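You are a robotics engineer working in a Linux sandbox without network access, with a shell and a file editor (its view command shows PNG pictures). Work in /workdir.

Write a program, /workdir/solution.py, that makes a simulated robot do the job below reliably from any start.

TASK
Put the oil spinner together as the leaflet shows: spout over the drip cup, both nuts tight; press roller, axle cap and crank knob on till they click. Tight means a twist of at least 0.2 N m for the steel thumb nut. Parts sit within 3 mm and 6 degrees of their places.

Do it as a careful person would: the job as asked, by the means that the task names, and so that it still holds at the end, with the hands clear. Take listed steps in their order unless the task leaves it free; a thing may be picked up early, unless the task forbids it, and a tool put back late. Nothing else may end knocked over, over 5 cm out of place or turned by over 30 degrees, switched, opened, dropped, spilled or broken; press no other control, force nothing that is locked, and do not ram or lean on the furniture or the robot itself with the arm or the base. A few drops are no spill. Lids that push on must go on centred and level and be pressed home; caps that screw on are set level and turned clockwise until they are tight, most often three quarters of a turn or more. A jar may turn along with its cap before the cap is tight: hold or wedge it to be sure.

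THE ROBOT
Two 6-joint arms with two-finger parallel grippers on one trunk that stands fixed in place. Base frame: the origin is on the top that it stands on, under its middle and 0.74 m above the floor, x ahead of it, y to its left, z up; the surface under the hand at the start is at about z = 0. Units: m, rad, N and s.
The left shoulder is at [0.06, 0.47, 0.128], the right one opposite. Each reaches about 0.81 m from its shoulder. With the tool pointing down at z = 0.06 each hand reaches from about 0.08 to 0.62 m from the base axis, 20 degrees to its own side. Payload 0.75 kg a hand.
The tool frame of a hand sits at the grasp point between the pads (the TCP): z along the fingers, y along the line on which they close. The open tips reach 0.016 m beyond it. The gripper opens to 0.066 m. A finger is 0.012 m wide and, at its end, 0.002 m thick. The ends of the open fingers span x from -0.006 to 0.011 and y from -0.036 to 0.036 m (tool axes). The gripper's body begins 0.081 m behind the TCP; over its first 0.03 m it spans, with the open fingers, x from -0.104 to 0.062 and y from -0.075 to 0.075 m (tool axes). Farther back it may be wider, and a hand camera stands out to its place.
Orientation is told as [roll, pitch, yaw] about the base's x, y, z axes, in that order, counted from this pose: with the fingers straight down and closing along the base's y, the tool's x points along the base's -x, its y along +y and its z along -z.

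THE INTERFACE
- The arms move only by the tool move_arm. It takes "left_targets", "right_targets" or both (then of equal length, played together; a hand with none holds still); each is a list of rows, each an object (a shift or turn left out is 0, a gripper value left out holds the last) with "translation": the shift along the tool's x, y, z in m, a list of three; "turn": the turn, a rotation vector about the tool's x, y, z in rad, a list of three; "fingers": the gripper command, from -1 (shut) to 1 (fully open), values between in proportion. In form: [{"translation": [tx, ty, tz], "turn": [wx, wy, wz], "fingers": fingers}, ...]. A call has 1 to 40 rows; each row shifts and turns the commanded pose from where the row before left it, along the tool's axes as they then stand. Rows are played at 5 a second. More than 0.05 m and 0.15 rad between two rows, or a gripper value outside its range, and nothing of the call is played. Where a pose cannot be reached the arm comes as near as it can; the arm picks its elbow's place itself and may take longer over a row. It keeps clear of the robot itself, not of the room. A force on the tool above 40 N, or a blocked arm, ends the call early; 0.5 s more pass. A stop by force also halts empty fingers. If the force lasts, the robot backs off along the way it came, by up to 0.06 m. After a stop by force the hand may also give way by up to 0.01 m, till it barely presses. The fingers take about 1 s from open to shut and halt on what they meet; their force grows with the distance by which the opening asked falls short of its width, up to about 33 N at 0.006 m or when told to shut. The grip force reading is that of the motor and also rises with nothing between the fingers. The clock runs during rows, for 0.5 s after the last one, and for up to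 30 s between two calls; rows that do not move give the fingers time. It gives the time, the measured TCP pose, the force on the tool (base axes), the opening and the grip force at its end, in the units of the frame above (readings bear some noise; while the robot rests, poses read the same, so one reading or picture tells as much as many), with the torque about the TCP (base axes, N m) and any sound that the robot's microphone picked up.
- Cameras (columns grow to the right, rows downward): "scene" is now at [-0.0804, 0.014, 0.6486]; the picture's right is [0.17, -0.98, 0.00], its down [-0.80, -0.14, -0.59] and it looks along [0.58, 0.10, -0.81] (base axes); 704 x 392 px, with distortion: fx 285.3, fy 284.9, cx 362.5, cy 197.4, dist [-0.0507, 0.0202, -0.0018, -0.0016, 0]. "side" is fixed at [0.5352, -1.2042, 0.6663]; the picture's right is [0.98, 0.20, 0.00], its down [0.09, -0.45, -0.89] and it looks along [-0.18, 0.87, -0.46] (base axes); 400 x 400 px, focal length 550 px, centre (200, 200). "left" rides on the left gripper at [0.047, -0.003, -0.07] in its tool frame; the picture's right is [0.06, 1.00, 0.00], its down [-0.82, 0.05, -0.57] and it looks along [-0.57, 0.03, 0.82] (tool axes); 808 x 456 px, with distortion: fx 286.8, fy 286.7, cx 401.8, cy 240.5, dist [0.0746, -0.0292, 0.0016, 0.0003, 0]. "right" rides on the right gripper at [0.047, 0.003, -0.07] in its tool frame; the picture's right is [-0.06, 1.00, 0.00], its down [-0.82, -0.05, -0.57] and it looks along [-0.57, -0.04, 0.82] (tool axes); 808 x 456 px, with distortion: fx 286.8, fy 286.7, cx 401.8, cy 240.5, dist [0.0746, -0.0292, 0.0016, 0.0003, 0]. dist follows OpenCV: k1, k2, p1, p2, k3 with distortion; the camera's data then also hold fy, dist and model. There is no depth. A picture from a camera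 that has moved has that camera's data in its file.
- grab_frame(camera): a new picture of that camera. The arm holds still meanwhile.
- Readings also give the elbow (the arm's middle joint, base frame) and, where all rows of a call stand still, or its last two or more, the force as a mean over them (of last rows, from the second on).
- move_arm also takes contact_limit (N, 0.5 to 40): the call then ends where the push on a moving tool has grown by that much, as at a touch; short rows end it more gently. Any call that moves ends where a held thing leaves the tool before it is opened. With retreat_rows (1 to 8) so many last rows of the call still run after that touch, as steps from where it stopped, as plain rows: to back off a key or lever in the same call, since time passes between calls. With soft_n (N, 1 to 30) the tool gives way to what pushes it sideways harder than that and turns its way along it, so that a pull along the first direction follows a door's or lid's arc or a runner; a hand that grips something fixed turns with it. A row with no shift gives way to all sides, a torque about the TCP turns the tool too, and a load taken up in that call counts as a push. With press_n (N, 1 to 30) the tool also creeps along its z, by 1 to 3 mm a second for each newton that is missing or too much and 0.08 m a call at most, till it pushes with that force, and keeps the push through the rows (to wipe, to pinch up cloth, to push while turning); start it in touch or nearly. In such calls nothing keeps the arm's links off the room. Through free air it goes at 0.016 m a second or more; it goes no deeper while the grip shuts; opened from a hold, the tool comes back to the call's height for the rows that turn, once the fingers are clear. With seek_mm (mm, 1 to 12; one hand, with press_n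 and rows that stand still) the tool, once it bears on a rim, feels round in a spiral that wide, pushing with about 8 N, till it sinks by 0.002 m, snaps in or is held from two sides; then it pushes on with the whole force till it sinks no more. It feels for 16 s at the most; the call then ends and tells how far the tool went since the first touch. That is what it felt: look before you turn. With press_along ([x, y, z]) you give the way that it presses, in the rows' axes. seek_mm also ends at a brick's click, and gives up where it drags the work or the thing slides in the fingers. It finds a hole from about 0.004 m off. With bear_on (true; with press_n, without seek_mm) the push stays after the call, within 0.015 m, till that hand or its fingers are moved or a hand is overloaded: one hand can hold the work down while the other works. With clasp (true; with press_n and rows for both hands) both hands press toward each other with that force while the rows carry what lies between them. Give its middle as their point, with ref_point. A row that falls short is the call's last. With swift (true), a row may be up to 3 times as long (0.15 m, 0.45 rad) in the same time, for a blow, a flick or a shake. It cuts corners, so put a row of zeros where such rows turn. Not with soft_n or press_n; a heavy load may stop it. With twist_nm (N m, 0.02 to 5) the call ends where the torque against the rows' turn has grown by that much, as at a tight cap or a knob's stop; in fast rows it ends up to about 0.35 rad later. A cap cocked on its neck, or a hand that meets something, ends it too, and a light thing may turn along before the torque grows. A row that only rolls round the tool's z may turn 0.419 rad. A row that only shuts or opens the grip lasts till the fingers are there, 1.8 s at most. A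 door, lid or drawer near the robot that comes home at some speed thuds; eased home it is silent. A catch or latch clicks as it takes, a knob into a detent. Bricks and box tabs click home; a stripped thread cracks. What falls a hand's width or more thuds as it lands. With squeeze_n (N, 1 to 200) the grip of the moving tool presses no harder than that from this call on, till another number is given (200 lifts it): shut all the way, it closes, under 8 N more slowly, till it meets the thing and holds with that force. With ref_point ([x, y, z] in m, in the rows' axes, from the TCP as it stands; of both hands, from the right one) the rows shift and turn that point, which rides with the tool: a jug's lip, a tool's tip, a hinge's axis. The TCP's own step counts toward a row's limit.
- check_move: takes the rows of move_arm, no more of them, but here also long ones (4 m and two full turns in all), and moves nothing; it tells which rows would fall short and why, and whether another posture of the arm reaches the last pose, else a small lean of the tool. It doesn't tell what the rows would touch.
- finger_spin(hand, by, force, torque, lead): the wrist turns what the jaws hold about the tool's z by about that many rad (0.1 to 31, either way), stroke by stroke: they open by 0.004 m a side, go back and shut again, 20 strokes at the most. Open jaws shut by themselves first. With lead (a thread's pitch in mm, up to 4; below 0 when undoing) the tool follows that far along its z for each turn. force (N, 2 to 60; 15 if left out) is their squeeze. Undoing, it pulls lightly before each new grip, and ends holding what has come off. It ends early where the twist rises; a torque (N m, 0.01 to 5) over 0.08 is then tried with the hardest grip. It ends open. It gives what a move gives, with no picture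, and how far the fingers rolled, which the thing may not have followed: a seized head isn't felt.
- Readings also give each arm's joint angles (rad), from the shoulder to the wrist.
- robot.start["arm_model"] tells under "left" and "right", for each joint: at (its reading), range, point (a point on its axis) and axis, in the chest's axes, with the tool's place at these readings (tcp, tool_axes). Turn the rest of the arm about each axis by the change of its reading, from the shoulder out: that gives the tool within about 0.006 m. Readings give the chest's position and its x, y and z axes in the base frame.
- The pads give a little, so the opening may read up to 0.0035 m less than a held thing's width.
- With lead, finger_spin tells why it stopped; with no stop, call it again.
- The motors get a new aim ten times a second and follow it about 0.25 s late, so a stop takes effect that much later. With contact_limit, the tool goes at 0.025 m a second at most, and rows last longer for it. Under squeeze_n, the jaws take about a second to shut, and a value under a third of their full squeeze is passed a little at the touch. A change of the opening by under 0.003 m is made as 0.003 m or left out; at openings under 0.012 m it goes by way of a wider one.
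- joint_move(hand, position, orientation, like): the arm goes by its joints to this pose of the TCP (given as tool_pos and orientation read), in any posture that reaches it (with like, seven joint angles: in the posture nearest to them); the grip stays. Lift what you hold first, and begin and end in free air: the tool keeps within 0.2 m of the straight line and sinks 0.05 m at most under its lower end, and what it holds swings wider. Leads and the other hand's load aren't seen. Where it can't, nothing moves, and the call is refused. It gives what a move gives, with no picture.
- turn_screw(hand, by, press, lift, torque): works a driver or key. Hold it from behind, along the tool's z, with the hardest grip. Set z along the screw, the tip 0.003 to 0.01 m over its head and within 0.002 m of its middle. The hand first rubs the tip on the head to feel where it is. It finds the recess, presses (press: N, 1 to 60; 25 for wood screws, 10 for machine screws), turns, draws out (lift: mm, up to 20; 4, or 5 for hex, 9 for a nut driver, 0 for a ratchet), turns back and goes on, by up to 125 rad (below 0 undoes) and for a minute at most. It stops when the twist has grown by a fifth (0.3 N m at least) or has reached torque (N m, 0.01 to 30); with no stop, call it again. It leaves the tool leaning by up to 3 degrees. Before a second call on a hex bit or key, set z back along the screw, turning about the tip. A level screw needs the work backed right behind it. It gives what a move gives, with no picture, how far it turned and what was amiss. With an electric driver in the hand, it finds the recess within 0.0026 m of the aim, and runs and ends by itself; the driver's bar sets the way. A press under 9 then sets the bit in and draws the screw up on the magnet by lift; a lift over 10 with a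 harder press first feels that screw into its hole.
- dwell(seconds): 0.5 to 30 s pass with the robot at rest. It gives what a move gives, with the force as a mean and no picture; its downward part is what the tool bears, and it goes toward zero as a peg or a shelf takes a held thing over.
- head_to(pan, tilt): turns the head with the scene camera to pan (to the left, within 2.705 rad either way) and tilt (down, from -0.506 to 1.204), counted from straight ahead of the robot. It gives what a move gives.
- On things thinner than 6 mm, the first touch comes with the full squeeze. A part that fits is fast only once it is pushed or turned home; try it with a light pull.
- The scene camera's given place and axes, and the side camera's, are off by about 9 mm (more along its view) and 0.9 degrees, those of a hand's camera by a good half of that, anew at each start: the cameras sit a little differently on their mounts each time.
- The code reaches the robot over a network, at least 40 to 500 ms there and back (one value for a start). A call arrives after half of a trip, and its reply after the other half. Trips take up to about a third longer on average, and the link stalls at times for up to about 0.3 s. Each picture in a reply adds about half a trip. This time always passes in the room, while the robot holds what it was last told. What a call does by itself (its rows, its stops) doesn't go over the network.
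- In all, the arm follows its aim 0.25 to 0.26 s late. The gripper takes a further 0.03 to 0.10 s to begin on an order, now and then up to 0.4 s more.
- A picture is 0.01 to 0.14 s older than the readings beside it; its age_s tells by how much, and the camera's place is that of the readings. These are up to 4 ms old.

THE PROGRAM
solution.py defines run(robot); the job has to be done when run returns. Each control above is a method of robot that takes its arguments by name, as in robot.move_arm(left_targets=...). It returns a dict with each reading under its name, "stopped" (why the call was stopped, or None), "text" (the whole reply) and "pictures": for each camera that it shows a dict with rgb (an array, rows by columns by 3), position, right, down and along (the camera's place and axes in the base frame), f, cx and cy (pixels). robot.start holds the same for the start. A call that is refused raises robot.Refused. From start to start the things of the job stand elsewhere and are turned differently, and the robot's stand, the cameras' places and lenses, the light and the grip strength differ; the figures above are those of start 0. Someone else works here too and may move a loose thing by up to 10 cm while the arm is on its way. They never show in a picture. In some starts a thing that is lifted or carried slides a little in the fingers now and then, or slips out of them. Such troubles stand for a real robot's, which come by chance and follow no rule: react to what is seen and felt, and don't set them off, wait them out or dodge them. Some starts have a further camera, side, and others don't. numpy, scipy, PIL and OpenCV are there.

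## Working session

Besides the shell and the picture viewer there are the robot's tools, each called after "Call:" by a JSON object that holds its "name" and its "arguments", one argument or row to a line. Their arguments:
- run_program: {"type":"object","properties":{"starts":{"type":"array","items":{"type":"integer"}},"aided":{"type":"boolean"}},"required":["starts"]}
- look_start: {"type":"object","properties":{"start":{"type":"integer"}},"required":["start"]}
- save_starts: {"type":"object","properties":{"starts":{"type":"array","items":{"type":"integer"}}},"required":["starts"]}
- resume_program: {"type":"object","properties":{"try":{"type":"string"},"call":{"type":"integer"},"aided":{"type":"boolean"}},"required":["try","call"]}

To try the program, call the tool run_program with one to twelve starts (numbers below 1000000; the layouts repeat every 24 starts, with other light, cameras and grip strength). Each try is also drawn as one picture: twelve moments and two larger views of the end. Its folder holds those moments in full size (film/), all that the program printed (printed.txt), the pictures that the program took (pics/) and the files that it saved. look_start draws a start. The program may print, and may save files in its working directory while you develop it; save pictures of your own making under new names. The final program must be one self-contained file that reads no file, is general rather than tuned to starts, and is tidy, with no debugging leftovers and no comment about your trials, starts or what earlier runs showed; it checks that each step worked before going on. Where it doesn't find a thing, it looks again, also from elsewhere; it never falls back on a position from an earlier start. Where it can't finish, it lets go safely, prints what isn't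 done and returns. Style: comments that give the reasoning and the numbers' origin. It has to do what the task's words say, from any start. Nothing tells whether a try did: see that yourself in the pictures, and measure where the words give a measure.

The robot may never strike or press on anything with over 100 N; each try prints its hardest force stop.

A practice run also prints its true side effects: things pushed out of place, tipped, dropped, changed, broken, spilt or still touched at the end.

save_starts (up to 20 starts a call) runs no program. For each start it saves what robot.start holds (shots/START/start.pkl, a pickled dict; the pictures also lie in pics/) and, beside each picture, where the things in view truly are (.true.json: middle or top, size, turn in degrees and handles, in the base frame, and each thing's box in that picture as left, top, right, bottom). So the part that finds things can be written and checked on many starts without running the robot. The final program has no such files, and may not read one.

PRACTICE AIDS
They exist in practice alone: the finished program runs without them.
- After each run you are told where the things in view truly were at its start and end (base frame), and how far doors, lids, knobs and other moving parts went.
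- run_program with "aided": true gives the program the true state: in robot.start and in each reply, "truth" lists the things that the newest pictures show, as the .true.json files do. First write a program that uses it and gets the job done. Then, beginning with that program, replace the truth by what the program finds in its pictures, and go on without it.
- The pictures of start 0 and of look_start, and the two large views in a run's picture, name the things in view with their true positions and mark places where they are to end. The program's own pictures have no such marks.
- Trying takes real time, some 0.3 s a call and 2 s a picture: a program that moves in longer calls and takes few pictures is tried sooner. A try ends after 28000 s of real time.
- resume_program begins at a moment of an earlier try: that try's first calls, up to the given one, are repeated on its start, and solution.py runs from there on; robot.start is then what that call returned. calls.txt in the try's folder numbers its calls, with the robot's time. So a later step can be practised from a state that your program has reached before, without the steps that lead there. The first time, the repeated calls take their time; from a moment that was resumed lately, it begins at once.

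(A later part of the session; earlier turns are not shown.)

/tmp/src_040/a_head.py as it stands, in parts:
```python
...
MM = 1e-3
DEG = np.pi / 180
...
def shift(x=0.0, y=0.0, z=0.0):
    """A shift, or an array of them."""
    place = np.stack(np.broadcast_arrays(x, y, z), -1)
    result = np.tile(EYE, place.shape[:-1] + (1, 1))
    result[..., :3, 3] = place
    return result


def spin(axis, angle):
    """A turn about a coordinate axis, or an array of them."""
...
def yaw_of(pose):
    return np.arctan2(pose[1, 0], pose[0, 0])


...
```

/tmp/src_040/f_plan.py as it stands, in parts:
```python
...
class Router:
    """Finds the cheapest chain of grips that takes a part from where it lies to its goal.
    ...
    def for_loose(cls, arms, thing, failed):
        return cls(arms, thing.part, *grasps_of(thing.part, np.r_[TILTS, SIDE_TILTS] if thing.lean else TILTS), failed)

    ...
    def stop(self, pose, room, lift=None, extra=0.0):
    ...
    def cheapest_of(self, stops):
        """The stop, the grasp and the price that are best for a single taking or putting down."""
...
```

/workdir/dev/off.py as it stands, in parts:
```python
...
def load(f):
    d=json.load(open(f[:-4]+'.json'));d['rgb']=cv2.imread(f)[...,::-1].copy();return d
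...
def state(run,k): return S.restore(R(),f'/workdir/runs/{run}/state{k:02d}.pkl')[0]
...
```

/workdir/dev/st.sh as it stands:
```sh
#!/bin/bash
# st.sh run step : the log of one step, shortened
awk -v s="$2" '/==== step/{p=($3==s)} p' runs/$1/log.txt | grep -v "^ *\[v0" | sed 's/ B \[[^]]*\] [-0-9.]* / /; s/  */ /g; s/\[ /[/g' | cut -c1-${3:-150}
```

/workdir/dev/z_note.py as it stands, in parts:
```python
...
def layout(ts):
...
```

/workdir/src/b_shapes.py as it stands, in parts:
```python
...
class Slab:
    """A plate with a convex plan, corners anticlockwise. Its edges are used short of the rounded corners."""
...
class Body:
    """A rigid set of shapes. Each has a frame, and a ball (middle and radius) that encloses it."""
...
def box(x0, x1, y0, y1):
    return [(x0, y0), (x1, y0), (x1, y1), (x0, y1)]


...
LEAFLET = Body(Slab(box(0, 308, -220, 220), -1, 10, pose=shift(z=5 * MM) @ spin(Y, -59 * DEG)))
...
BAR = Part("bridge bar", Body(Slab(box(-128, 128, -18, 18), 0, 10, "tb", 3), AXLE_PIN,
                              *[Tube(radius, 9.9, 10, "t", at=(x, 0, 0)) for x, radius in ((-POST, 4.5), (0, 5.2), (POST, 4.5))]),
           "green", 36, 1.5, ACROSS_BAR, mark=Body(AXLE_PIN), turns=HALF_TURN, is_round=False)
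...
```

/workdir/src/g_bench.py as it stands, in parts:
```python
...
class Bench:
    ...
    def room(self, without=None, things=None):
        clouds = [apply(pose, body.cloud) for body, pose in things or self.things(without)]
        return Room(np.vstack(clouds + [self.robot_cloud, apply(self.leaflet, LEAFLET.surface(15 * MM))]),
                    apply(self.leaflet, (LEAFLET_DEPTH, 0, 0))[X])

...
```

```bash
cd /workdir && cat src/f_plan.py
```

```text
# ---------------------------------------------------------------- room to move

class Hull:
    """A convex piece of the hand or its load, in the tool's frame."""

    def __init__(self, corners):
        self.corners = corners
        self.planes = np.unique(ConvexHull(corners).equations.round(6), axis=0).astype(np.float32)

    @classmethod
    def tapered(cls, *sections):
        """From cross-sections (z, x from, x to, y from, y to), in mm."""
        return cls(np.array([(x, y, z) for z, *sides in sections for x, y in box(*sides)]) * MM)

    @classmethod
    def round_load(cls, part, grip):
        """An upright prism round a part, which sits at grip in the tool's frame."""
        plan = part.body.cloud[:, :2]
        plan = np.unique(plan[(plan @ ring(1, 0, 16)[0][:, :2].T).argmax(0)], axis=0)
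        return cls(apply(grip, np.vstack([np.c_[plan, np.full(len(plan), z)] for z in (0, part.height)])))

    def distance(self, points):
        return (points @ self.planes[:, :3].T + self.planes[:, 3]).max(-1)


# From the gripper's given sizes and its pictures. A finger's y counts outwards from its pad.
FINGERTIP = Hull.tapered((15.5, -2, 11.5, 0, 2.5), (-32, -22, 22, 0, 24))
FINGER_ROOT = Hull.tapered((-32, -22, 22, 0, 24), (-48, -28, 40, 0, 42), (-81, -38, 55, 0, 42))
GRIPPER = [Hull.tapered((-81, -45, 62, -75, 75), (-125, -45, 62, -75, 75)),       # rail
           Hull.tapered((-81, -104, -30, -30, 30), (-150, -104, -30, -30, 30)),   # the bracket beside it
           Hull.tapered((-125, -45, 45, -45, 45), (-240, -45, 45, -45, 45))]      # wrist
FOREARM_RADIUS = 40 * MM
FAR_ENOUGH = 30 * MM    # gaps are not told apart beyond this
SLIM = 4 * MM           # the fingertips' place is known that much better than the rest of the hand's

# The robot's own standing parts, measured in the pictures: the mast, which leans back, and the arms' feet.
# An arm keeps some 25 mm off its own foot, so the feet are taken to be as wide as the plates under them.
ROBOT = Body(Tube(52, 0, 85), Tube(32, 60, 400, turn=spin(Y, -20 * DEG), at=(20, 0, 0)),
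             *[Tube(105, 0, 170, at=(60, y, 0)) for y in (-470, 470)])


def hand_gap(poses, opening, points, load=None):
    """The least distance from the hand, and its load, to any of the points, for each tool pose."""
    hulls = [FINGERTIP, FINGER_ROOT, *GRIPPER] + ([load] if load else [])
    corners = np.vstack([hull.corners for hull in hulls] + [(0, -0.075, 0)])
    low, high = corners.min(0) - FAR_ENOUGH, corners.max(0) + FAR_ENOUGH
    gaps = np.full(len(poses), FAR_ENOUGH)
    for first in range(0, len(poses), 32):
        some = poses[first:first + 32]
        bounds = apply(some, corners).reshape(-1, 3)
        near = points[((points > bounds.min(0) - FAR_ENOUGH) & (points < bounds.max(0) + FAR_ENOUGH)).all(1)]
        local = apply(inv(some), near).astype(np.float32)
        inside = ((local > low) & (local < high)).all(-1)
        local = local[inside]
        mirrored = np.c_[local[:, X], abs(local[:, Y]) - np.float32(opening / 2), local[:, Z]]
        distances = np.full(inside.shape, FAR_ENOUGH)
        distances[inside] = np.min([FINGERTIP.distance(mirrored) + SLIM, FINGER_ROOT.distance(mirrored)]
                                   + [hull.distance(local) for hull in hulls[2:]], axis=0)
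        gaps[first:first + 32] = distances.min(1, initial=FAR_ENOUGH)
    return gaps


def hand_corners(opening, load=None):
    """The corners of the fingertips, and those of all the rest."""
    tips, roots = (np.vstack([(hull.corners + [0, opening / 2, 0]) * [1, side, 1] for side in (-1, 1)])
                   for hull in (FINGERTIP, FINGER_ROOT))
    return tips, np.vstack([roots] + [hull.corners for hull in GRIPPER + ([load] if load else [])])


class Room:
    """What the hands have to keep clear of: points on things, the table and the wall behind the leaflet."""

    def __init__(self, points, wall, floor=0.0):
        self.points, self.wall, self.floor = points, wall, floor

    def above(self, floor):
        """The room for a hand that takes something from that level as it would from the table."""
        return Room(self.points[self.points[:, Z] > floor + 2 * MM], self.wall, floor)

    @cached_property
    def plan(self):
        return cKDTree(self.points[self.points[:, Z] < 0.15, :2])

    def gap(self, arm, angles, opening, load=None):
        """The distance to things and the wall, and the height of the lowest corner, for each set of angles."""
        elbow, wrist, tool = (arm.root @ pose for pose in links(angles + arm.zeros))
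        tips, rest = (apply(tool, corners) for corners in hand_corners(opening, load))
        gaps = np.minimum(hand_gap(tool, opening, self.points, load),
                          self.wall - np.maximum(tips[..., X].max(1), rest[..., X].max(1)))
        forearm = np.linspace(elbow[:, :3, 3], wrist[:, :3, 3], 8)[2:]
        gaps = np.minimum(gaps, self.tall_tree.query(forearm, distance_upper_bound=0.08)[0].min(0) - FOREARM_RADIUS)
        return gaps, np.minimum(tips[..., Z].min(1) + SLIM, rest[..., Z].min(1))

    @cached_property
    def tall_tree(self):
        return cKDTree(self.points[self.points[:, Z] > 0.08])

    def way(self, arm, goal, opening, load=None):
        """Stations (joint angles) of a short, free way to the goal, or None."""
        ends = np.array([arm.angles, goal])
        end_places = arm.pose_at(ends)[:, :3, 3]

        def leeway(angles):
            gaps, heights = self.gap(arm, angles, opening, load)
            return np.minimum(gaps, heights / 3)    # well above the table, where a small part may lie unseen

        def detours(end):
            pose = arm.pose_at(end)
            inward = unit((arm.root[:3, 3] - pose[:3, 3]) * [1, 1, 0])
            rise, pull = grid([0, 0.03, 0.06, 0.1, 0.15, 0.2], [0, 0.04, 0.09, 0.16])
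            angles, spare = arm.solve(shift(pull * inward[X], pull * inward[Y], rise) @ pose)
            return [end] + list(angles[1:][spare[1:] > 0])

        def travel(start, end):
            return length((end - start) * [0.4, 0.4, 0.3, 0.15, 0.15, 0.08])

        def free(start, end):
            key = start.tobytes() + end.tobytes()
            if key not in known:
                angles = np.linspace(start, end, int(travel(start, end) / 0.012) + 2)
                # The arm trails its path by up to 10 mm; near the ends it goes slowly and may pass closer.
                from_ends = length(arm.pose_at(angles)[:, None, :3, 3] - end_places)
                known[key] = (leeway(angles) >= np.minimum((at_ends - 2 * MM + 0.1 * from_ends).min(1), 18 * MM)).all()
            return known[key]

        known, at_ends = {}, leeway(ends)
        ways = [(ends[0], up, down, ends[1]) for up in detours(ends[0]) for down in detours(ends[1])]
        for stations in sorted(ways, key=lambda way: sum(map(travel, way, way[1:]))):
            if free(*stations[:2]) and free(*stations[2:]) and free(*stations[1:3]):
                return [stations[0]] + [b for a, b in zip(stations, stations[1:]) if travel(a, b) > 0]
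        return None


# ---------------------------------------------------------------- grips and routes

TILTS = np.array([-40, -30, -20, -10, 0, 8, 15, 22, 30, 37, 45, 55]) * DEG   # positive lowers the camera's side
SIDE_TILTS = np.r_[70:181:15, 195:311:15] * DEG
PLAY = 7 * MM       # between each open pad and the part
REGRIP = 10.0       # the price of setting a part down and taking it again; the other prices count against it


def open_for(part):
    return min(part.width * MM + 2 * PLAY, FULL_OPENING)


def pad_of(part):
    """The point of the tool that comes to lie between the pads on the part: 4 mm up from the fingertips."""
    return np.array([part.pad, 0, 11.5]) * MM


def lift_for(part):
    """From the grip up to where the fingertips are well above the part."""
    return max(part.height - part.floor * MM + 35 * MM, 55 * MM)


def grasps_of(part, tilts):
    """Tool frames in the part's frame, grips by tilts, and which of them the part's own shape allows."""
    hands = spin(Y, -tilts) @ DOWNWARD @ shift(*-pad_of(part))
    tips = apply(hands, FINGERTIP.corners[FINGERTIP.corners[:, Z] > 0])[..., Z]
    heights = np.select([np.cos(tilts) > 0.5, np.cos(tilts) < -0.5],
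                        [part.floor * MM - tips.min(1), part.height - part.floor * MM - tips.max(1)], part.height / 2)
    x, y, heading = np.array(part.grips).T
    grasps = (shift(x * MM, y * MM) @ spin(Z, heading))[:, None] @ shift(z=heights) @ hands
    allowed = hand_gap(grasps.reshape(-1, 4, 4), open_for(part), part.body.cloud) > SLIM + 0.5 * MM
    return grasps, allowed.reshape(grasps.shape[:2])


@dataclass
class Move:
    arm: Arm
    grasp: np.ndarray    # the tool in the part's frame as it is taken
    target: np.ndarray   # where the part is brought
    final: bool


@dataclass
class Stop:
    """A place where a part is taken or put down, with a price for each arm, grip and tilt."""

    pose: np.ndarray
    lift: float          # how far the hand goes straight up and down there
    room: Room
    prices: np.ndarray
    checked: np.ndarray  # for each arm, whether nearness is in the prices yet


class Router:
    """Finds the cheapest chain of grips that takes a part from where it lies to its goal.

    Prices are for lean, stretch and nearness to other things, and for being like a tool pose that has failed.
    A move costs the prices at both its ends. Nearness is slow to work out, so it is added only where it counts.
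    """

    def __init__(self, arms, part, grasps, allowed, failed, slack=0.0):
        self.arms, self.part, self.grasps, self.allowed, self.failed = arms, part, grasps, allowed, failed
        self.slack = slack    # how much nearer to things than planned a hand may be once it holds the part

    @classmethod
    def for_loose(cls, arms, thing, failed):
        return cls(arms, thing.part, *grasps_of(thing.part, np.r_[TILTS, SIDE_TILTS] if thing.lean else TILTS), failed)

    @classmethod
    def for_held(cls, arm, failed):
        """The grip is given, but a round part may still be put down at any heading."""
        grasps = (spin(Z, HEADINGS if arm.held.part.is_round else HEADINGS[:1]) @ inv(arm.held.pose))[:, None]
        return cls([arm], arm.held.part, grasps, np.ones(grasps.shape[:2], bool), failed, 3 * MM)

    def stop(self, pose, room, lift=None, extra=0.0):
        lift = lift or lift_for(self.part)
        tools = pose @ self.grasps
        usable = self.allowed & (abs(tools[..., Z, Y]) < 0.5) & (tools[..., Z, Z] < -0.45)
        tools, prices = tools[usable], np.full((len(self.arms),) + usable.shape, np.inf)
        tilt, roll = np.arctan2(-tools[:, Z, X], -tools[:, Z, Z]) / DEG, np.arcsin(tools[:, Z, Y]) / DEG
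        tips, rest = (apply(tools, corners)[..., Z].min(1) - room.floor + self.slack
                      for corners in hand_corners(open_for(self.part)))
        common = (0.025 * abs(tilt) + 0.05 * np.maximum(-tilt, 0) + 0.3 * np.maximum(abs(roll) - 7, 0)
                  + np.where((tips > 0.3 * MM) & (rest > 6 * MM), 0, np.inf))
        for other in self.failed:
            common += 6 * ((length(tools[:, :3, 3] - other[:3, 3]) < 0.03) & (np.einsum("nij,ij->n", tools[:, :3, :3], other[:3, :3]) > 2.8))
        for arm, own in zip(self.arms, prices):
            (angles, spare), spare_above = arm.solve(tools), arm.solve(shift(z=lift) @ tools)[1]
            spare = np.minimum(spare, spare_above)
            price = 0.5 * angles[:, 3] ** 2 + 0.15 * angles[:, 5] ** 2 + np.maximum(2 - spare / SUPPLE, 0) ** 2
            own[usable] = np.where(spare > 0, common + price, np.inf)
        return Stop(pose, lift, room, prices + extra, np.zeros(len(self.arms), bool))

    def check(self, stop, number):
        """Raises an arm's prices by how near its open hand comes to other things on its way down."""
        arm, usable = self.arms[number], np.isfinite(stop.prices[number])
        gaps, least = np.full(usable.sum(), FAR_ENOUGH), 6 * MM - self.slack
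        for rise in span(0, stop.lift, 35 * MM):
            left = gaps > least
            if left.any():
                angles = arm.solve(shift(z=rise) @ stop.pose @ self.grasps[usable][left])[0]
                gaps[left] = np.minimum(gaps[left], stop.room.gap(arm, angles, open_for(self.part))[0])
        stop.prices[number][usable] += np.where(gaps > least, 4 * np.maximum((22 * MM - gaps) / (16 * MM), 0) ** 2, np.inf)
        stop.checked[number] = True

    def cheapest_of(self, stops):
        """The stop, the grasp and the price that are best for a single taking or putting down."""
        while stops:
            stop = min(stops, key=lambda stop: stop.prices.min() + 0.5 * (not stop.checked.all()))
            arm, grip, tilt = np.unravel_index(stop.prices.argmin(), stop.prices.shape)
            if stop.checked[arm] or not np.isfinite(stop.prices.min()):
                return stop, self.grasps[grip, tilt], stop.prices.min()
            self.check(stop, arm)
        return None, None, np.inf

    def spots(self, room, leans):
        """Stops at free places on the table, the roomier the cheaper."""
        part, found = self.part, []
        x, y = grid(span(0.09, 0.45, 0.03), span(-0.39, 0.39, 0.03))
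        for lean in leans:
            plan = apply(part.resting(lean), part.body.cloud)[:, :2]
            plan = plan[ConvexHull(plan).vertices]
            plan = np.vstack([np.linspace(a, b, 1 + int(length(b - a) / 0.02), endpoint=False)
                              for a, b in zip(plan, np.roll(plan, 1, 0))] + [(0, 0)])
            yaws = HEADINGS[:1] if part.is_round and lean == UPRIGHT else HEADINGS[::2]
            for yaw in yaws:
                stands = shift(x, y) @ spin(Z, yaw)
                free = room.plan.query(apply(stands, np.c_[plan, np.zeros(len(plan))])[..., :2])[0].min(1)
                price = 30 * np.maximum(0.07 - free, 0)
                chosen, apart = [], 0.04 if len(yaws) == 1 else 0.08
                for k in np.argsort(price + 0.1 * abs(y)):
                    if free[k] > 18 * MM and all(np.hypot(x[k] - x[j], y[k] - y[j]) > apart for j in chosen):
                        chosen.append(k)
                found += [self.stop(stands[k] @ part.resting(lean), room, extra=price[k]) for k in chosen]
        return found

    def first_move(self, start, goal, direct=True):
        """The first move of the cheapest chain, or None. Without direct the chain has a stop on the table."""
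        stops = [start, goal]
        chain, total = self.cheapest_chain(stops, 1) if direct else (None, np.inf)
        if total > REGRIP + 2:
            stops += self.spots(goal.room, self.part.rests if lean_of(start.pose) > LYING / 2 else [UPRIGHT])
            other, other_total = self.cheapest_chain(stops, 3)
            chain, total = (other, other_total) if other_total < total else (chain, total)
        if chain is None:
            return None
        arm, kind, stop = chain[0]
        grip, tilt = ((start.prices[arm, :, kind].argmin(), kind) if self.part.is_round
                      else np.unravel_index(kind, self.allowed.shape))
        note("chain", self.part.name, total, [(self.arms[a].side, k) for a, k, _ in chain])
        return Move(self.arms[arm], self.grasps[grip, tilt], stops[stop].pose, stop == 1)

    def cheapest_chain(self, stops, most):
        """The cheapest chain from the first stop to the second, as [(arm, kind of grasp, stop)], and its price.

        It has one move if most is 1, else from two up to most.
        """
        while True:
            # A round part may be put down at another heading, so only the tilt has to match at both ends.
            prices = np.array([(stop.prices.min(1) if self.part.is_round else stop.prices.reshape(len(self.arms), -1))
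                               + 0.5 * ~stop.checked[:, None] for stop in stops]).reshape(len(stops), -1)
            reached, history, best = np.r_[0, np.full(len(stops) - 1, np.inf)], [], (np.inf, 0)
            for count in range(1, most + 1):
                taken = reached[:, None] + prices
                put = taken.min(0) + prices
                history.append((taken.argmin(0), put.argmin(1)))
                reached = put.min(1)
                if (count > 1 or most == 1) and reached[1] < best[0]:
                    best = (reached[1], count)
                reached[:2] = np.inf
                reached += REGRIP
            if best[1] == 0:
                return None, np.inf
            chain, stop, unchecked = [], 1, set()
            for source, way in history[best[1] - 1::-1]:
                arm, kind = divmod(way[stop], prices.shape[1] // len(self.arms))
                chain.insert(0, (arm, kind, stop))
                unchecked |= {(end, arm) for end in (stop, source[way[stop]]) if not stops[end].checked[arm]}
                stop = source[way[stop]]
            if not unchecked:
                return chain, best[0]
            for stop, arm in unchecked:
                self.check(stops[stop], arm)


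def free_arc(arm, room, axis, grasp, opening):
    """The widest range of headings (high, low) through which the hand can go round an upright axis at that grasp."""
    headings = np.arange(0, 720, 4) * DEG
    angles, spare = arm.solve(axis @ spin(Z, headings) @ grasp)
    usable = (spare > 0) & (abs(angles[:, 3]) < 1.3) & (abs(angles[:, 5]) < 2.7)
    usable[:90][usable[:90]] = usable[90:][usable[90:]] = room.gap(arm, angles[:90][usable[:90]], opening)[0] > 9 * MM
    for least in np.array([1, 0.75, 0.5, 0.25]) * SUPPLE:    # the arm stretches further only to make up a radian
        widest = max(np.split(np.arange(len(headings)), np.flatnonzero(~usable | (spare < least))), key=len)
        if len(widest) > 15:
            break
    return (headings[widest[-1]], headings[widest[1]]) if len(widest) > 1 else (0.0, 0.0)
```

```bash
cd /workdir && cat src/d_find.py
```

```text
# ---------------------------------------------------------------- finding things

# The bounds of each colour's tint (see View.tint), from pictures of the parts in many lights.
COLOURS = {"green": [(-1.2, -0.6, -0.5), (0.3, -0.15, -0.08)], "blue": [(-1.2, -0.6, 0.15), (0.3, -0.1, 0.8)],
           "red": [(-1.2, 0.68, -0.35), (0.3, 1.6, 0.1)], "orange": [(-1.2, 0.33, -1.2), (0.3, 0.75, -0.25)],
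           "tan": [(-0.7, 0.08, -0.5), (0.6, 0.32, -0.14)], "yellow": [(-1.4, 0.05, -3), (0.3, 0.4, -0.5)],
           "black": [(-3, -0.06, -0.06), (-0.55, 0.06, 0.06)], "white": [(0, -0.05, -0.08), (0.9, 0.06, 0.05)],
           "steel": [(-0.65, -0.05, -0.05), (0.4, 0.05, 0.05)]}

# The table is mapped from straight above, at the heights where the parts have their top edges.
CELL = 2 * MM
MAP_X, MAP_Y = np.arange(-0.02, 0.72, CELL), np.arange(-0.62, 0.68, CELL)
MAP_LEVELS = np.array([12, 26, 42, 80]) * MM
CONVINCING = 0.3    # the merit from which a thing counts as seen
CERTAIN = 0.55      # and the one that shadows and other things do not reach
FALL_RANGE = 0.13   # how far from under the hand a fallen part is looked for in every pose
LENIENT = 3.5       # how much more the colour of a thing that is expected may differ: shadows and reflections


@dataclass(eq=False)
class Thing:
    part: Part
    pose: np.ndarray         # in the room while it is loose, in the tool's frame while held, else in the base's
    merit: float = 1.0       # how well the pictures bear it out, from 0 to 1
    oriented: bool = True    # false until its mark has been seen

    @property
    def middle(self):
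        return apply(self.pose, (0, 0, self.part.height / 2))

    @property
    def lean(self):
        return round(lean_of(self.pose) / LYING) * LYING

    @property
    def askew(self):
        """Whether it leans on something, so that its lean is only roughly known."""
        return abs(lean_of(self.pose) - self.lean) > 1.5 * DEG

    @property
    def bottom(self):
        return apply(self.pose, self.part.body.cloud)[:, Z].min()


def likeness(tint, colour, slack=1.0):
    low, high = np.float32(COLOURS[colour])
    beyond = np.maximum(np.maximum((low - tint) / np.float32([slack, 1, 1]), tint - high), 0)    # shadows darken
    return np.exp(-((beyond / np.float32([0.15, 0.05, 0.05]) / slack) ** 2).sum(-1))


class Map:
    """The views' tints, projected onto one level and blended; near and steep views count most."""

    def __init__(self, views, level, screen=None):
        points = np.column_stack(grid(MAP_X[::4], MAP_Y[::4], [level]))
        fine = np.stack(np.meshgrid(np.arange(len(MAP_Y)) / 4, np.arange(len(MAP_X)) / 4), -1).astype(np.float32)
        total, weights = 0, 1e-3
        for view in views:
            eye, local = view.pose[:3, 3], apply(inv(view.pose), points)
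            weight = view.shows(local) * ((eye[Z] - level) / length(local) ** 2) ** 3
            if screen:
                weight[weight > 0] *= ~screen.hides(eye, points[weight > 0])
            coarse = np.c_[view.project(local), weight].reshape(len(MAP_X[::4]), -1, 3).astype(np.float32)
            coarse[..., 2] = cv2.erode(coarse[..., 2], np.ones((3, 3)))
            coarse = cv2.remap(coarse, fine, None, cv2.INTER_LINEAR, borderMode=cv2.BORDER_REPLICATE)
            total = total + coarse[..., 2:] * cv2.remap(view.tint, coarse[..., :2].copy(), None, cv2.INTER_LINEAR)
            weights = weights + coarse[..., 2:]
        self.tint = total / weights

    @cached_property
    def edges(self):
        """The products of the slopes, scaled so that a clear edge gives 1 across itself and 0 along itself."""
        x, y = np.gradient(self.tint, axis=(0, 1))
        products = np.array([(x * x).sum(-1), 2 * (x * y).sum(-1), (y * y).sum(-1)])
        return products / (products[0] + products[2] + 0.04 ** 2)

    @staticmethod
    def mean_over(image, points, weights=1.0):
        """For each cell, the mean of the image over the points laid out round that cell."""
        cells = np.round(points[:, :2] / CELL).astype(int)
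        half = abs(cells).max()
        kernel = np.zeros((2 * half + 1, 2 * half + 1), np.float32)
        np.add.at(kernel, tuple((cells + half).T), weights / len(points))
        return cv2.filter2D(image, -1, kernel, borderType=cv2.BORDER_CONSTANT)

    def filled(self, face, colour, poses):
        """For each cell, how much of the face has the colour in the best of the poses, and which pose that is."""
        coloured = likeness(self.tint, colour)
        scores = [self.mean_over(coloured, apply(pose, face)) for pose in poses]
        return np.max(scores, 0), np.argmax(scores, 0)

    def outlined(self, body):
        """For each cell, how much of the upright body's outline lies along edges."""
        points, tangents = body.outline(np.array([0, 0, 9.0]), 2 / CELL)
        x, y, _ = tangents.T
        return sum(self.mean_over(image, points, weights) for image, weights in zip(self.edges, (y * y, -x * y, x * x)))


def peaks(scores, count):
    """The highest cells that lie 20 mm apart, if they come near the best: their indices and their shifts."""
    scores = cv2.GaussianBlur(scores, (0, 0), 1)
    scores = scores * (scores >= cv2.dilate(scores, np.ones((21, 21))))
    cells = [np.unravel_index(k, scores.shape) for k in np.argsort(-scores, None)[:count]]
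    return [(cell, shift(MAP_X[cell[0]], MAP_Y[cell[1]])) for cell in cells if scores[cell] > max(0.6 * scores.max(), 0.1)]


def nearest_views(views, point, count):
    """The views that show the point largest and from most nearly above."""
    views = [view for view in views if view.shows(apply(inv(view.pose), [point]))[0]]
    return sorted(views, key=lambda view: length(view.pose[:3, 3] - point) ** 2 / (view.pose[Z, 3] - point[Z]))[:count]


def merit_of(view, part, found, others, slack):
    """How far a fit is borne out by edges and colour, from 0 to 1; it is less where little of the part shows."""
    eye, face = view.pose[:3, 3], apply(found.pose, part.face)
    face = apply(inv(view.pose), face[~others.joined([(part.body, found.pose)]).hides(eye, face)])
    colours = likeness(view.sample(view.tint, view.project(face[view.shows(face)])), part.colour, slack)
    whole = len(part.body.outline(apply(inv(found.pose), eye), view.density(found.pose))[0])
    return found.support * colours.sum() / (len(colours) + 1) * min(found.count / min(0.6 * whole, 60), 1)


def weigh(view, thing, others, doubt, slack=LENIENT, height=0.2):
    """The thing as one view shows it, when its place is known to within doubt, and its height as given (mm)."""
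    part = thing.part
    has_heading = part is BAR or thing.lean == LYING
    yaws = span(-1, 1, 0.34) * (4 if part is BAR else 12) * DEG if has_heading else [0]
    x, y, yaw = grid(*[span(-doubt, doubt, doubt / 6) * MM] * 2, yaws)
    pose = view.best_motion(part.body, thing.pose, about(thing.middle, shift(x, y) @ spin(Z, yaw)), others)
    spread = (2, 2, 2, 4, 4, 1.5) if thing.askew else (0.01, 0.01, 5 if has_heading else 0.01, 4, 4, height)
    found = fit([view], part.body, pose, spread, others, reach=4)
    return Thing(part, found.pose, merit_of(view, part, found, others, slack), thing.oriented)


def mark_outlines(thing, mark, turns, eye, density, others):
    """What the eye would see of the thing's mark after each of the turns: points, tangents, the turn's number."""
    part, found = thing.part, []
    for number, pose in enumerate(thing.pose @ turns):
        points, tangents = mark.outline(apply(inv(pose), eye), density)
        found.append(np.c_[apply(pose, points), tangents @ pose[:3, :3].T, np.full(len(points), number)])
    found = np.vstack(found)
    found = found[~others.joined([(part.body, thing.pose)]).hides(eye, found[:, :3])]
    return found[:, :3], found[:, 3:6], found[:, 6].astype(int)


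def edge_votes(view, thing, others):
    """For each of the thing's turns: above 0 if its mark would lie on edges, below if it would lie on none."""
    part, density = thing.part, view.density(thing.pose)
    points, tangents, numbers = mark_outlines(thing, part.mark, part.turns, view.pose[:3, 3], density, others)
    shown = view.shows(apply(inv(view.pose), points))
    pixels, normals = view.trace(points[shown], tangents[shown])
    whole = len(part.mark.outline(np.array([0, 0, -1.0]), density)[0])
    return np.bincount(numbers[shown], view.contrast(view.tones, pixels, 1.5 * normals) - 0.7, len(part.turns)) / whole


def hole_votes(view, thing, others):
    """For each end of a push-on part: up to 1 if it is darker in the middle, down to -1 if it is plain.

    The logs of brightness differ by 0.5 and more at a hole, by under 0.05 at a plain end. A part that was fitted
    the wrong way round is off by up to 3 mm along its axis, so the hole is looked for at several places.
    """
    votes, eye = np.zeros(2), view.pose[:3, 3]
    places = shift(*grid([-MM, 0, MM], [-MM, 0, MM], span(-2, 3, 1) * MM))
    probes = apply(places, np.vstack([ring(1.3 * MM, 0, 8)[0], ring(6.2 * MM, 0, 16)[0]])).reshape(-1, 3)
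    for end, pose in enumerate(thing.pose @ thing.part.turns):
        local, facing = apply(inv(view.pose) @ pose, probes), unit(pose[:3, 3] - eye) @ pose[:3, Z]
        if facing > 0.25 and view.shows(local).all() and not others.hides(eye, apply(pose, probes)).any():
            light = view.sample(view.tint[..., 0], view.project(local)).reshape(len(places), -1)
            darker = (np.percentile(light[:, 8:], 10, axis=1) - light[:, :8].mean(1)).max()
            width = 7 * MM * facing * view.focal[0] / length(pose[:3, 3] - eye)    # of the hole, in pixels
            votes[end] = min(width / 6, 1) ** 2 * np.clip(darker / 0.2 - 1, -1, 1)
    return votes


def orient(thing, views, others):
    """Turns the thing so that its mark lies where the views show it. Gives the turns that are still open."""
    part, votes, sights = thing.part, [np.zeros(len(thing.part.turns))], [None]
    for view in views:
        seen = weigh(view, thing, others, 3)
        if seen.merit > CONVINCING:
            votes.append((hole_votes if part.mark is HOLE else edge_votes)(view, seen, others))
            sights.append((view, seen))
    scores = np.sum(votes, 0)
    best = scores.argmax()
    turns = inv(part.turns[best]) @ part.turns
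    rivals = (length(step_of(turns)[:, :3]) > 25 * DEG) & (scores > scores[best] - 0.25)
    # Where a mark may be at any angle, not seeing it elsewhere does not tell just where it is.
    thing.pose, thing.oriented = thing.pose @ part.turns[best], not rivals.any() and (len(turns) == 2 or scores[best] > 0.1)
    note("orient", part.name, np.array(votes)[1:, best], scores[length(step_of(turns)[:, :3]) > 25 * DEG].max())
    clearest = sights[np.array(votes)[:, best].argmax()]
    if thing.oriented and clearest and part.turns is ANY_YAW:
        view, seen = clearest
        thing.pose = fit([view], part.body, seen.pose @ part.turns[best], (0.01, 0.01, 2, 1, 1, 0.5), others, reach=3).pose
    return np.vstack([EYE[None], turns[rivals]])


def overlap(one, other):
    """Whether two things would be in the same place."""
    plans = [cKDTree(apply(thing.pose, thing.part.body.cloud)[:, :2]) for thing in (one, other)]
    return min(plans[0].query(other.middle[:2])[0], plans[1].query(one.middle[:2])[0]) < 9 * MM


def find(parts, views, known, screen, tumbled):
    """Things for as many of the parts as the views show, apart from the known bodies (body, pose).

    Colour and outline on the map propose places; fitting the part to the best views of each decides.
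    """
    maps, others, proposals = {}, Body().joined(known), []
    taken = cKDTree(np.vstack([apply(pose, body.cloud) for body, pose in known]))
    free = taken.query(np.column_stack(grid(MAP_X[::2], MAP_Y[::2], [0.012])), distance_upper_bound=8 * MM)[0] > 1
    free = cv2.resize(free.reshape(len(MAP_X[::2]), -1).astype(np.float32), (len(MAP_Y), len(MAP_X)))
    for part in dict.fromkeys(parts):
        for lean in part.rests[:2 if part in tumbled else 1]:
            yaws = np.arange(0, 180, 7.5 if part is BAR else 20) if part is BAR or lean == LYING else np.zeros(1)
            poses = spin(Z, yaws * DEG) @ part.resting(lean)
            level = abs(MAP_LEVELS - apply(poses[0], part.face)[:, Z].max() + 3 * MM).argmin()
            if level not in maps:
                maps[level] = Map(views, MAP_LEVELS[level], screen)
            scores, which = maps[level].filled(part.face, part.colour, poses)
            if len(poses) == 1:
                scores *= maps[level].outlined(part.body)
            for cell, place in peaks(scores * free, 5):
                thing = Thing(part, place @ poses[which[cell]], oriented=part.mark is None)
                seen = sorted((weigh(view, thing, others, 7, 1) for view in nearest_views(views, thing.middle, 3)),
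                              key=lambda thing: -thing.merit)
                if seen:
                    seen[0].merit = np.mean([thing.merit for thing in seen[:2]])
                    proposals.append(seen[0])
    found, wanted = [], list(parts)
    for thing in sorted(proposals, key=lambda thing: -thing.merit):
        if thing.merit > CONVINCING and thing.part in wanted and not any(overlap(thing, other) for other in found):
            wanted.remove(thing.part)
            found.append(thing)
    return found


def rests_near(part, known, screen, near):
    """The ways in which a fallen part could rest on the known bodies: turns about its centre, and places for each.

    At each place and turn it is lowered till it touches; it would stay where no slight turn lets it sink further.
    """
    cell, step = (3 * MM, 15 * DEG) if part.radius < 20 * MM else (6 * MM, 11.25 * DEG)
    count, margin = int(FALL_RANGE / cell), int(length(part.body.cloud - part.centre).max() / cell) + 1
    points = np.vstack([apply(pose, body.surface(0.7 * cell)) for body, pose in known])
    cells = np.round((points - near)[:, :2] / cell).astype(int)
    inside = (abs(cells) <= count + margin).all(1)
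    ground = np.zeros((2 * (count + margin) + 1,) * 2, np.float32)
    np.maximum.at(ground, tuple(cells[inside].T + count + margin), points[inside, Z])
    shifted = sliding_window_view(ground, (2 * count + 1,) * 2)
    x, y = grid(*[np.arange(-count, count + 1) * cell] * 2)
    in_the_open = ~screen.hides(near + (0, 0, 9), np.c_[near[X] + x, near[Y] + y, 0 * x])
    # Upside down, the other parts look the same or cannot be taken.
    leans = np.array([spin(Z, way) @ spin(Y, lean) @ spin(Z, -way)
                      for lean in span(0, UPTURNED if part in (CUP, NUT) else LYING, step)
                      for way in np.linspace(0, 2 * np.pi, int(2 * np.pi * np.sin(lean) / step) + 1, endpoint=False)])
    alike = leans[:, :3, Z] @ leans[:, :3, Z].T > np.cos(1.5 * step)
    for yaw in np.arange(0, 180, 7.5 if part is BAR else 180) * DEG:
        turns, heights = leans @ spin(Z, yaw) @ shift(*-part.centre), []
        for cloud in apply(turns, part.body.cloud).astype(np.float32):
            under = shifted[tuple(np.round(cloud[:, :2] / cell).astype(int).T + margin)]
            heights.append((under - cloud[:, Z, None, None]).max(0).ravel())
        heights = np.array(heights)
        for turn, height, neighbours in zip(turns, heights, alike):
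            stays = in_the_open & (height < heights[neighbours].min(0) + 0.3 * MM)
            if stays.any():
                yield turn, np.c_[near[X] + x, near[Y] + y, height][stays]


def rate_rests(part, views, rests):
    """The poses of the rests, sorted by the contrast along their outline and the colour within it."""
    blur, rated = 1.2 if part.radius < 20 * MM else 2.5, []
    images = [(cv2.GaussianBlur(view.tones, (0, 0), blur), likeness(view.tint, part.colour, 2)) for view in views]
    for turn, places in rests:
        typical, poses, scores = shift(*places.mean(0)) @ turn, shift(*places.T) @ turn, []
        for view, (tones, colour) in zip(views, images):
            eye, face = apply(inv(typical), view.pose[:3, 3]), part.face[::len(part.face) // 40 + 1]
            points, tangents = (some[::len(some) // 40 + 1] for some in part.body.outline(eye, view.density(typical)))
            normals = view.trace(apply(typical, points), tangents @ turn[:3, :3].T)[1]
            outline, inside = (view.project(apply(inv(view.pose) @ poses, some))
                               for some in (points, face[~part.body.hides(eye, face)]))
            coloured = view.sample(colour, inside).sum(1) / (inside.shape[1] + 1)
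            scores.append(coloured * view.contrast(tones, outline, 1.5 * blur * normals).mean(1))
        scores = np.sort(scores, 0)[-3:].mean(0)    # it may be hidden in the other views
        rated += [(scores[k], poses[k]) for k in np.argsort(-scores)[:8]]
    return [pose for _, pose in sorted(rated, key=lambda rest: -rest[0])]


def find_fallen(part, views, known, screen, near):
    """The part, in whatever pose it has come to rest near a point, as a list of one thing or none."""
    others, tried, found = screen.joined(known), [], []

    def fitted(pose, spread, bonus=0.0):
        pose = fit(views, part.body, pose, spread, others, reach=9, pivot=shift(*apply(pose, part.centre))).pose
        merits = [merit_of(view, part, fit([view], part.body, pose, (0.3, 0.3, 0.3, 1, 1, 1), others, reach=3), others, 2)
                  for view in views]
        note("      rest", np.mean(sorted(merits)[-3:]) + bonus, apply(pose, (0, 0, part.height / 2)) / MM, lean_of(pose) / DEG, bonus, np.array(merits))
        return Thing(part, pose, np.mean(sorted(merits)[-3:]) + bonus, part.mark is None)

    for pose in rate_rests(part, views, rests_near(part, known, screen, near)):
        face = apply(pose, part.face)
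        if len(tried) < 20 and all(tree.query(face)[0].max() > 3 * MM + part.radius / 12 for tree in tried):
            tried.append(cKDTree(face))
            found.append(fitted(pose, (8, 8, 8, 5, 5, 5)))
            if not Thing(part, pose).askew:    # the likelier rest, whose lean and height are known exactly
                found.append(fitted(pose, (0.01, 0.01, 8, 5, 5, 0.3), 0.08))
    return sorted((thing for thing in found if thing.merit > CONVINCING + 0.1), key=lambda thing: -thing.merit)[:1]


def find_base(view, body):
    """The best fit of the base, with what is fitted to it, to a green plate in the view."""
    poses, plate = spin(Z, np.arange(0, 360, 10) * DEG), Body(BASE.shapes[0][0]).surface(6 * MM)
    scores, which = Map([view], 12 * MM).filled(plate, "green", poses)
    x, y, yaw = grid(*[span(-18, 18, 3) * MM] * 2, span(-9, 9, 1.5) * DEG)
    fits = [Fit(EYE, 0.0, 0, EYE)]
    for cell, place in peaks(scores, 2):
        middle = apply(place @ poses[which[cell]], plate.mean(0))
        for turn in HEADINGS[::6]:    # the plate's plan alone hardly tells its sides apart
            pose = about(middle, spin(Z, turn)) @ place @ poses[which[cell]]
            pose = view.best_motion(body, pose, about(middle, shift(x, y) @ spin(Z, yaw)), blur=1.5)
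            fits.append(fit([view], body, pose, (0.7, 0.7, 5, 15, 15, 8), reach=6))
    note("base fits", np.array([f.support for f in fits]))
    return max(fits, key=lambda found: found.support)


def find_leaflet(view):
    """The leaflet, which faces the robot: the place of its sheet that is bright inside and has the table before it."""
    x, y = grid(span(0.3, 0.66, 0.004), span(-0.3, 0.3, 0.006))
    along, across = grid(span(4, 304, 20) * MM, span(-204, 204, 34) * MM)
    inside = apply(LEAFLET.shapes[0][1], np.c_[along, across, 0 * along])
    border = inside[(along < 5 * MM) | ((abs(across) > 200 * MM) & (along < 0.09))]
    outside = border + np.where(border[:, :1] < 5 * MM, (-10 * MM, 0, -8 * MM), np.sign(border * (0, 1, 0)) * 14 * MM)
    light = [view.sample(view.tint[..., 0], view.project(apply(inv(view.pose) @ shift(x, y), points))) for points in (border, outside)]
    best = np.clip(light[0] - light[1], -0.3, 0.3).mean(1).argmax()
    return shift(x[best], y[best])
```

```bash
cd /workdir && dev/st.sh 043_start11 7 | head -30; cat dev/off.py; diff /tmp/src_040/b_shapes.py src/b_shapes.py; diff /tmp/src_040/g_bench.py src/g_bench.py | head -60
```

```text
==== step 7 call 1060 time 2395.50 cpu 557.35
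MISHAP no grip takes the bridge bar to its place 
spot 0.65 0.65
base 0.54 524 [0.04 -0.04 0.02 -0.28] 0.10
MISHAP no grip takes the bridge bar to its place 
spot 0.65 0.65
base 0.58 520 [0.01 -0.2 0.03 -0.13] 0.21
MISHAP no grip takes the bridge bar to its place 
spot 0.64 0.64
base 0.58 526 [0.01 -0.03 -0.07 -0.06] 0.09
MISHAP no grip takes the bridge bar to its place 
spot 0.65 0.65
base 0.60 525 [-0.02 -0.12 0.13 -0.06] 0.21
MISHAP no grip takes the bridge bar to its place 
spot 0.65 0.65
base 0.60 529 [0.01 -0.11 0.2 -0.08] 0.24
MISHAP no grip takes the bridge bar to its place 
spot 0.65 0.65
base 0.61 520 [-0.03 0.17 0.14 -0.05] 0.26
MISHAP no grip takes the bridge bar to its place 
Traceback (most recent call last):
 File "solution.py", line 2623, in run
 assert b.persist(b.do,STEPS[k])
 ~~~~~~~~~^^^^^^^^^^^^^^^
AssertionError

"""Offline helpers: load a run's state and pictures."""
import sys,json,glob,re,os,pickle;sys.path.insert(0,'/workdir')
os.chdir('/tmp')
import solution as S
from solution import *
U6=np.repeat([DEG,MM],3)
def load(f):
    d=json.load(open(f[:-4]+'.json'));d['rgb']=cv2.imread(f)[...,::-1].copy();return d
class R:
    start={};Refused=Exception
def state(run,k): return S.restore(R(),f'/workdir/runs/{run}/state{k:02d}.pkl')[0]
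def pics(run):
    """grab_frame call number -> file"""
    calls=[int(l.split()[0]) for l in open(f'/workdir/runs/{run}/calls.txt') if 'grab_frame' in l]
    fs=sorted((f for f in glob.glob(f'/workdir/runs/{run}/pics/*.png') if not f.split('/')[-1].startswith('000')),key=lambda f:int(f.split('/')[-1].split('_')[0]))
    assert len(calls)==len(fs),(len(calls),len(fs))
    return dict(zip(calls,fs))
def view_of(job,f,opening):
    arm=job.arms[0 if 'left' in f.split('/')[-1] else 1]
    v=View(load(f),opening);v.angles=angles_for(inv(arm.shoulder)@v.read@inv(arm.read_mount))[0];arm.place_view(v);return v
def draw(view,items,scale=2,gamma=0.7):
    im=cv2.resize(((view.rgb.clip(0,255)/255)**gamma*255).astype(np.uint8)[...,::-1],None,fx=scale,fy=scale,interpolation=cv2.INTER_CUBIC)
    for k,(body,pose,*o) in enumerate(items):
        for q in view.outline(body,pose,*o)[1]:
            cv2.circle(im,tuple(np.round((q+.5)*scale-.5).astype(int).tolist()),1,[(0,0,255),(0,255,0),(255,0,255)][k%3],-1)
    return im
200c200,201
< LEAFLET = Body(Slab(box(0, 308, -210, 210), -1, 0, pose=shift(z=5 * MM) @ spin(Y, -59 * DEG)))
---
> # The sheet is 420 mm wide. Its place is found to 10 mm only, so it is taken that much wider and thicker.
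> LEAFLET = Body(Slab(box(0, 308, -220, 220), -1, 10, pose=shift(z=5 * MM) @ spin(Y, -59 * DEG)))
29c29,30
<         self.tumbled = False                          # whether a part may have fallen over
---
>         self.tumbled = set()                          # the parts that may have fallen over
>         self.vanished = []                            # things that a near view did not bear out
41a43,46
>     @property
>     def fixtures(self):
>         return [(LEAFLET, self.leaflet), (ROBOT, EYE)]
> 
44c49
<         return Body().joined(self.things(thing) + [(LEAFLET, self.leaflet), (ROBOT, EYE)])
---
>         return Body().joined(self.things(thing) + self.fixtures)
229,232c234,237
<     def take_in(self, parts, views):
<         """Adds those of the parts that the views show to the loose things; gives the others."""
<         known, missing = self.things() + [(LEAFLET, self.leaflet), (ROBOT, EYE)], list(parts)
<         for thing in find(parts, views, known, Body().joined(known[-2:-1]), self.tumbled):
---
>     def spot_parts(self, parts, views):
>         """Things for those of the parts that the views show."""
>         found = find(parts, views, self.things() + self.fixtures, Body().joined(self.fixtures[:1]), self.tumbled)
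>         for thing in found:
234,235d238
<             self.loose.append(thing)
<             missing.remove(thing.part)
237,238c240,242
<                 orient(thing, nearest_views(views, thing.middle, 3), self.around(thing))
<         return missing
---
>                 others = [(other.part.body, other.pose) for other in found if other is not thing]
>                 orient(thing, nearest_views(views, thing.middle, 3), self.around().joined(others))
>         return found
253c257,259
<         self.base, self.leaflet, self.loose = flattened(found.pose), find_leaflet(scene), []
---
>         self.base, self.loose, eye = flattened(found.pose), [], inv(found.pose) @ scene.pose
>         scene.pose = self.base @ eye    # the base tells how the head's camera truly points
>         self.leaflet = find_leaflet(scene)
255,257c261,262
<         leaflet = self.base @ inv(flattened(found.pose)) @ self.leaflet
<         self.leaflet = fit(nearest_views(views, leaflet[:3, 3], 6), LEAFLET, leaflet,
<                            (0.01, 0.01, 3, 15, 15, 0.01), Body().joined(self.things()), reach=12).pose
---
>         scene.pose = self.base @ eye
>         self.leaflet = find_leaflet(scene)
260,261c265,266
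<         self.take_in(parts, views)
<         self.head = self.base @ inv(found.pose) @ scene.pose
---
>         self.loose = self.spot_parts(parts, views)
>         self.head = scene.pose
279,289c284,298
<     def search(self, parts):
<         """Looks for parts, first where one was last seen and then farther and farther from there."""
<         near, parts = self.last_seen, list(parts)
<         views = self.look_round(np.r_[near[:2], 0.05]) if self.tumbled else []
<         dump("hunt", views, parts, near, self.things(), self.leaflet)
<         for part in list(parts) if views else []:
```

```bash
cd /workdir && cat > /tmp/t1.py <<'EOF'
exec(open('/workdir/dev/off.py').read())
S.note=lambda *a:None
import glob
for run in sorted(glob.glob('/workdir/runs/043_*')):
    r=run.split('/')[-1]
    j=state(r,0)
    n=int(r.split('start')[1])
    tr=json.load(open(glob.glob(f'/workdir/shots/{n}/pics/*scene.true.json')[0]))
    tr=tr if isinstance(tr,list) else tr['things']
    b,leaf,th=layout(tr)
    print(r,'leaf err',(j.leaflet-leaf)[:3,3]/MM,'base err',(j.base-b)[:3,3]/MM, leaf[:3,3], yaw_of(leaf)/DEG)
j=state('043_start11',7)
bar=[t for t in j.loose if t.part is BAR][0]
print(bar.pose, j.leaflet[:3,3])
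for name,body in (('thick',LEAFLET),('thin',Body(Slab(box(0, 308, -210, 210), -1, 0, pose=shift(z=5 * MM) @ spin(Y, -59 * DEG))))):
    S.LEAFLET=body
    router=Router.for_loose(j.arms,bar,j.failed)
    st=router.stop(bar.pose,j.room(bar))
    print(name,router.cheapest_of([st])[2])
EOF
python /tmp/t1.py; grep -a "later\|chain\|move " runs/043_start11/log.txt | head -30
```

```text
043_start0 leaf err [-1.5 -2.   0. ] base err [ 1.44 -0.37  0.  ] [ 0.54 -0.01  0.  ] 0.0
043_start11 leaf err [4.5 4.  0. ] base err [3.82 2.65 0.  ] [ 0.49 -0.01  0.  ] 0.0
043_start3 leaf err [2.5 8.  0. ] base err [0.84 6.15 0.  ] [ 0.54 -0.11  0.  ] 0.0
043_start4 leaf err [ 6.5 -2.   0. ] base err [ 5.   -0.52  0.  ] [ 0.44 -0.01  0.  ] 0.0
043_start5 leaf err [5.49 1.32 0.  ] base err [0.15 1.81 0.  ] [ 0.53 -0.01  0.  ] -1.0000000000000016
043_start9 leaf err [ 2.5 -2.   0. ] base err [-1.43 -1.07  0.  ] [ 0.54 -0.01  0.  ] 0.0
[[-0.1   1.    0.    0.45]
 [-1.   -0.1   0.   -0.09]
 [ 0.   -0.    1.   -0.  ]
 [ 0.    0.    0.    1.  ]] [ 0.49 -0.01  0.  ]
thick inf
thin 0.9964755136280815
later bearing bush 3.04
later drip cup 0.04
later drum 0.01
later basket 0.01
later lid 0.01
later spacer sleeve 1.34
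later spacer sleeve 0.00
later bridge bar inf
later thumb nut 0.00
later thumb nut 0.09
later hand wheel 0.13
later drive roller 0.00
later axle cap 0.00
later crank knob inf
chain crank knob 23.14 [('left', np.int64(25)), ('left', np.int64(11))]
later bearing bush 3.04
later drip cup 0.04
later drum 0.01
later basket 0.01
later lid 0.01
later spacer sleeve 1.34
later spacer sleeve 0.00
later bridge bar inf
later thumb nut 0.00
later thumb nut 0.09
later hand wheel 0.13
later drive roller 0.00
later axle cap 0.00
chain bearing bush 6.69 [('right', np.int64(9))]
move bearing bush right True 37.00
```

```bash
cd /workdir && dev/st.sh 043_start0 8 170 | grep -v "^ rest" | grep -v "^ *T \|^base\|^spot" | head -70
```

```text
==== step 8 call 565 time 1111.80 cpu 263.71
MISHAP no grip takes the thumb nut to its place 
MISHAP no grip takes the thumb nut to its place 
MISHAP no grip takes the thumb nut to its place 
MISHAP no grip takes the thumb nut to its place 
MISHAP no grip takes the thumb nut to its place 
MISHAP no grip takes the thumb nut to its place 
MISHAP no grip takes the thumb nut to its place 
Traceback (most recent call last):
 File "solution.py", line 2623, in run
 assert b.persist(b.do,STEPS[k])
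 ~~~~~~~~~^^^^^^^^^^^^^^^
AssertionError
```

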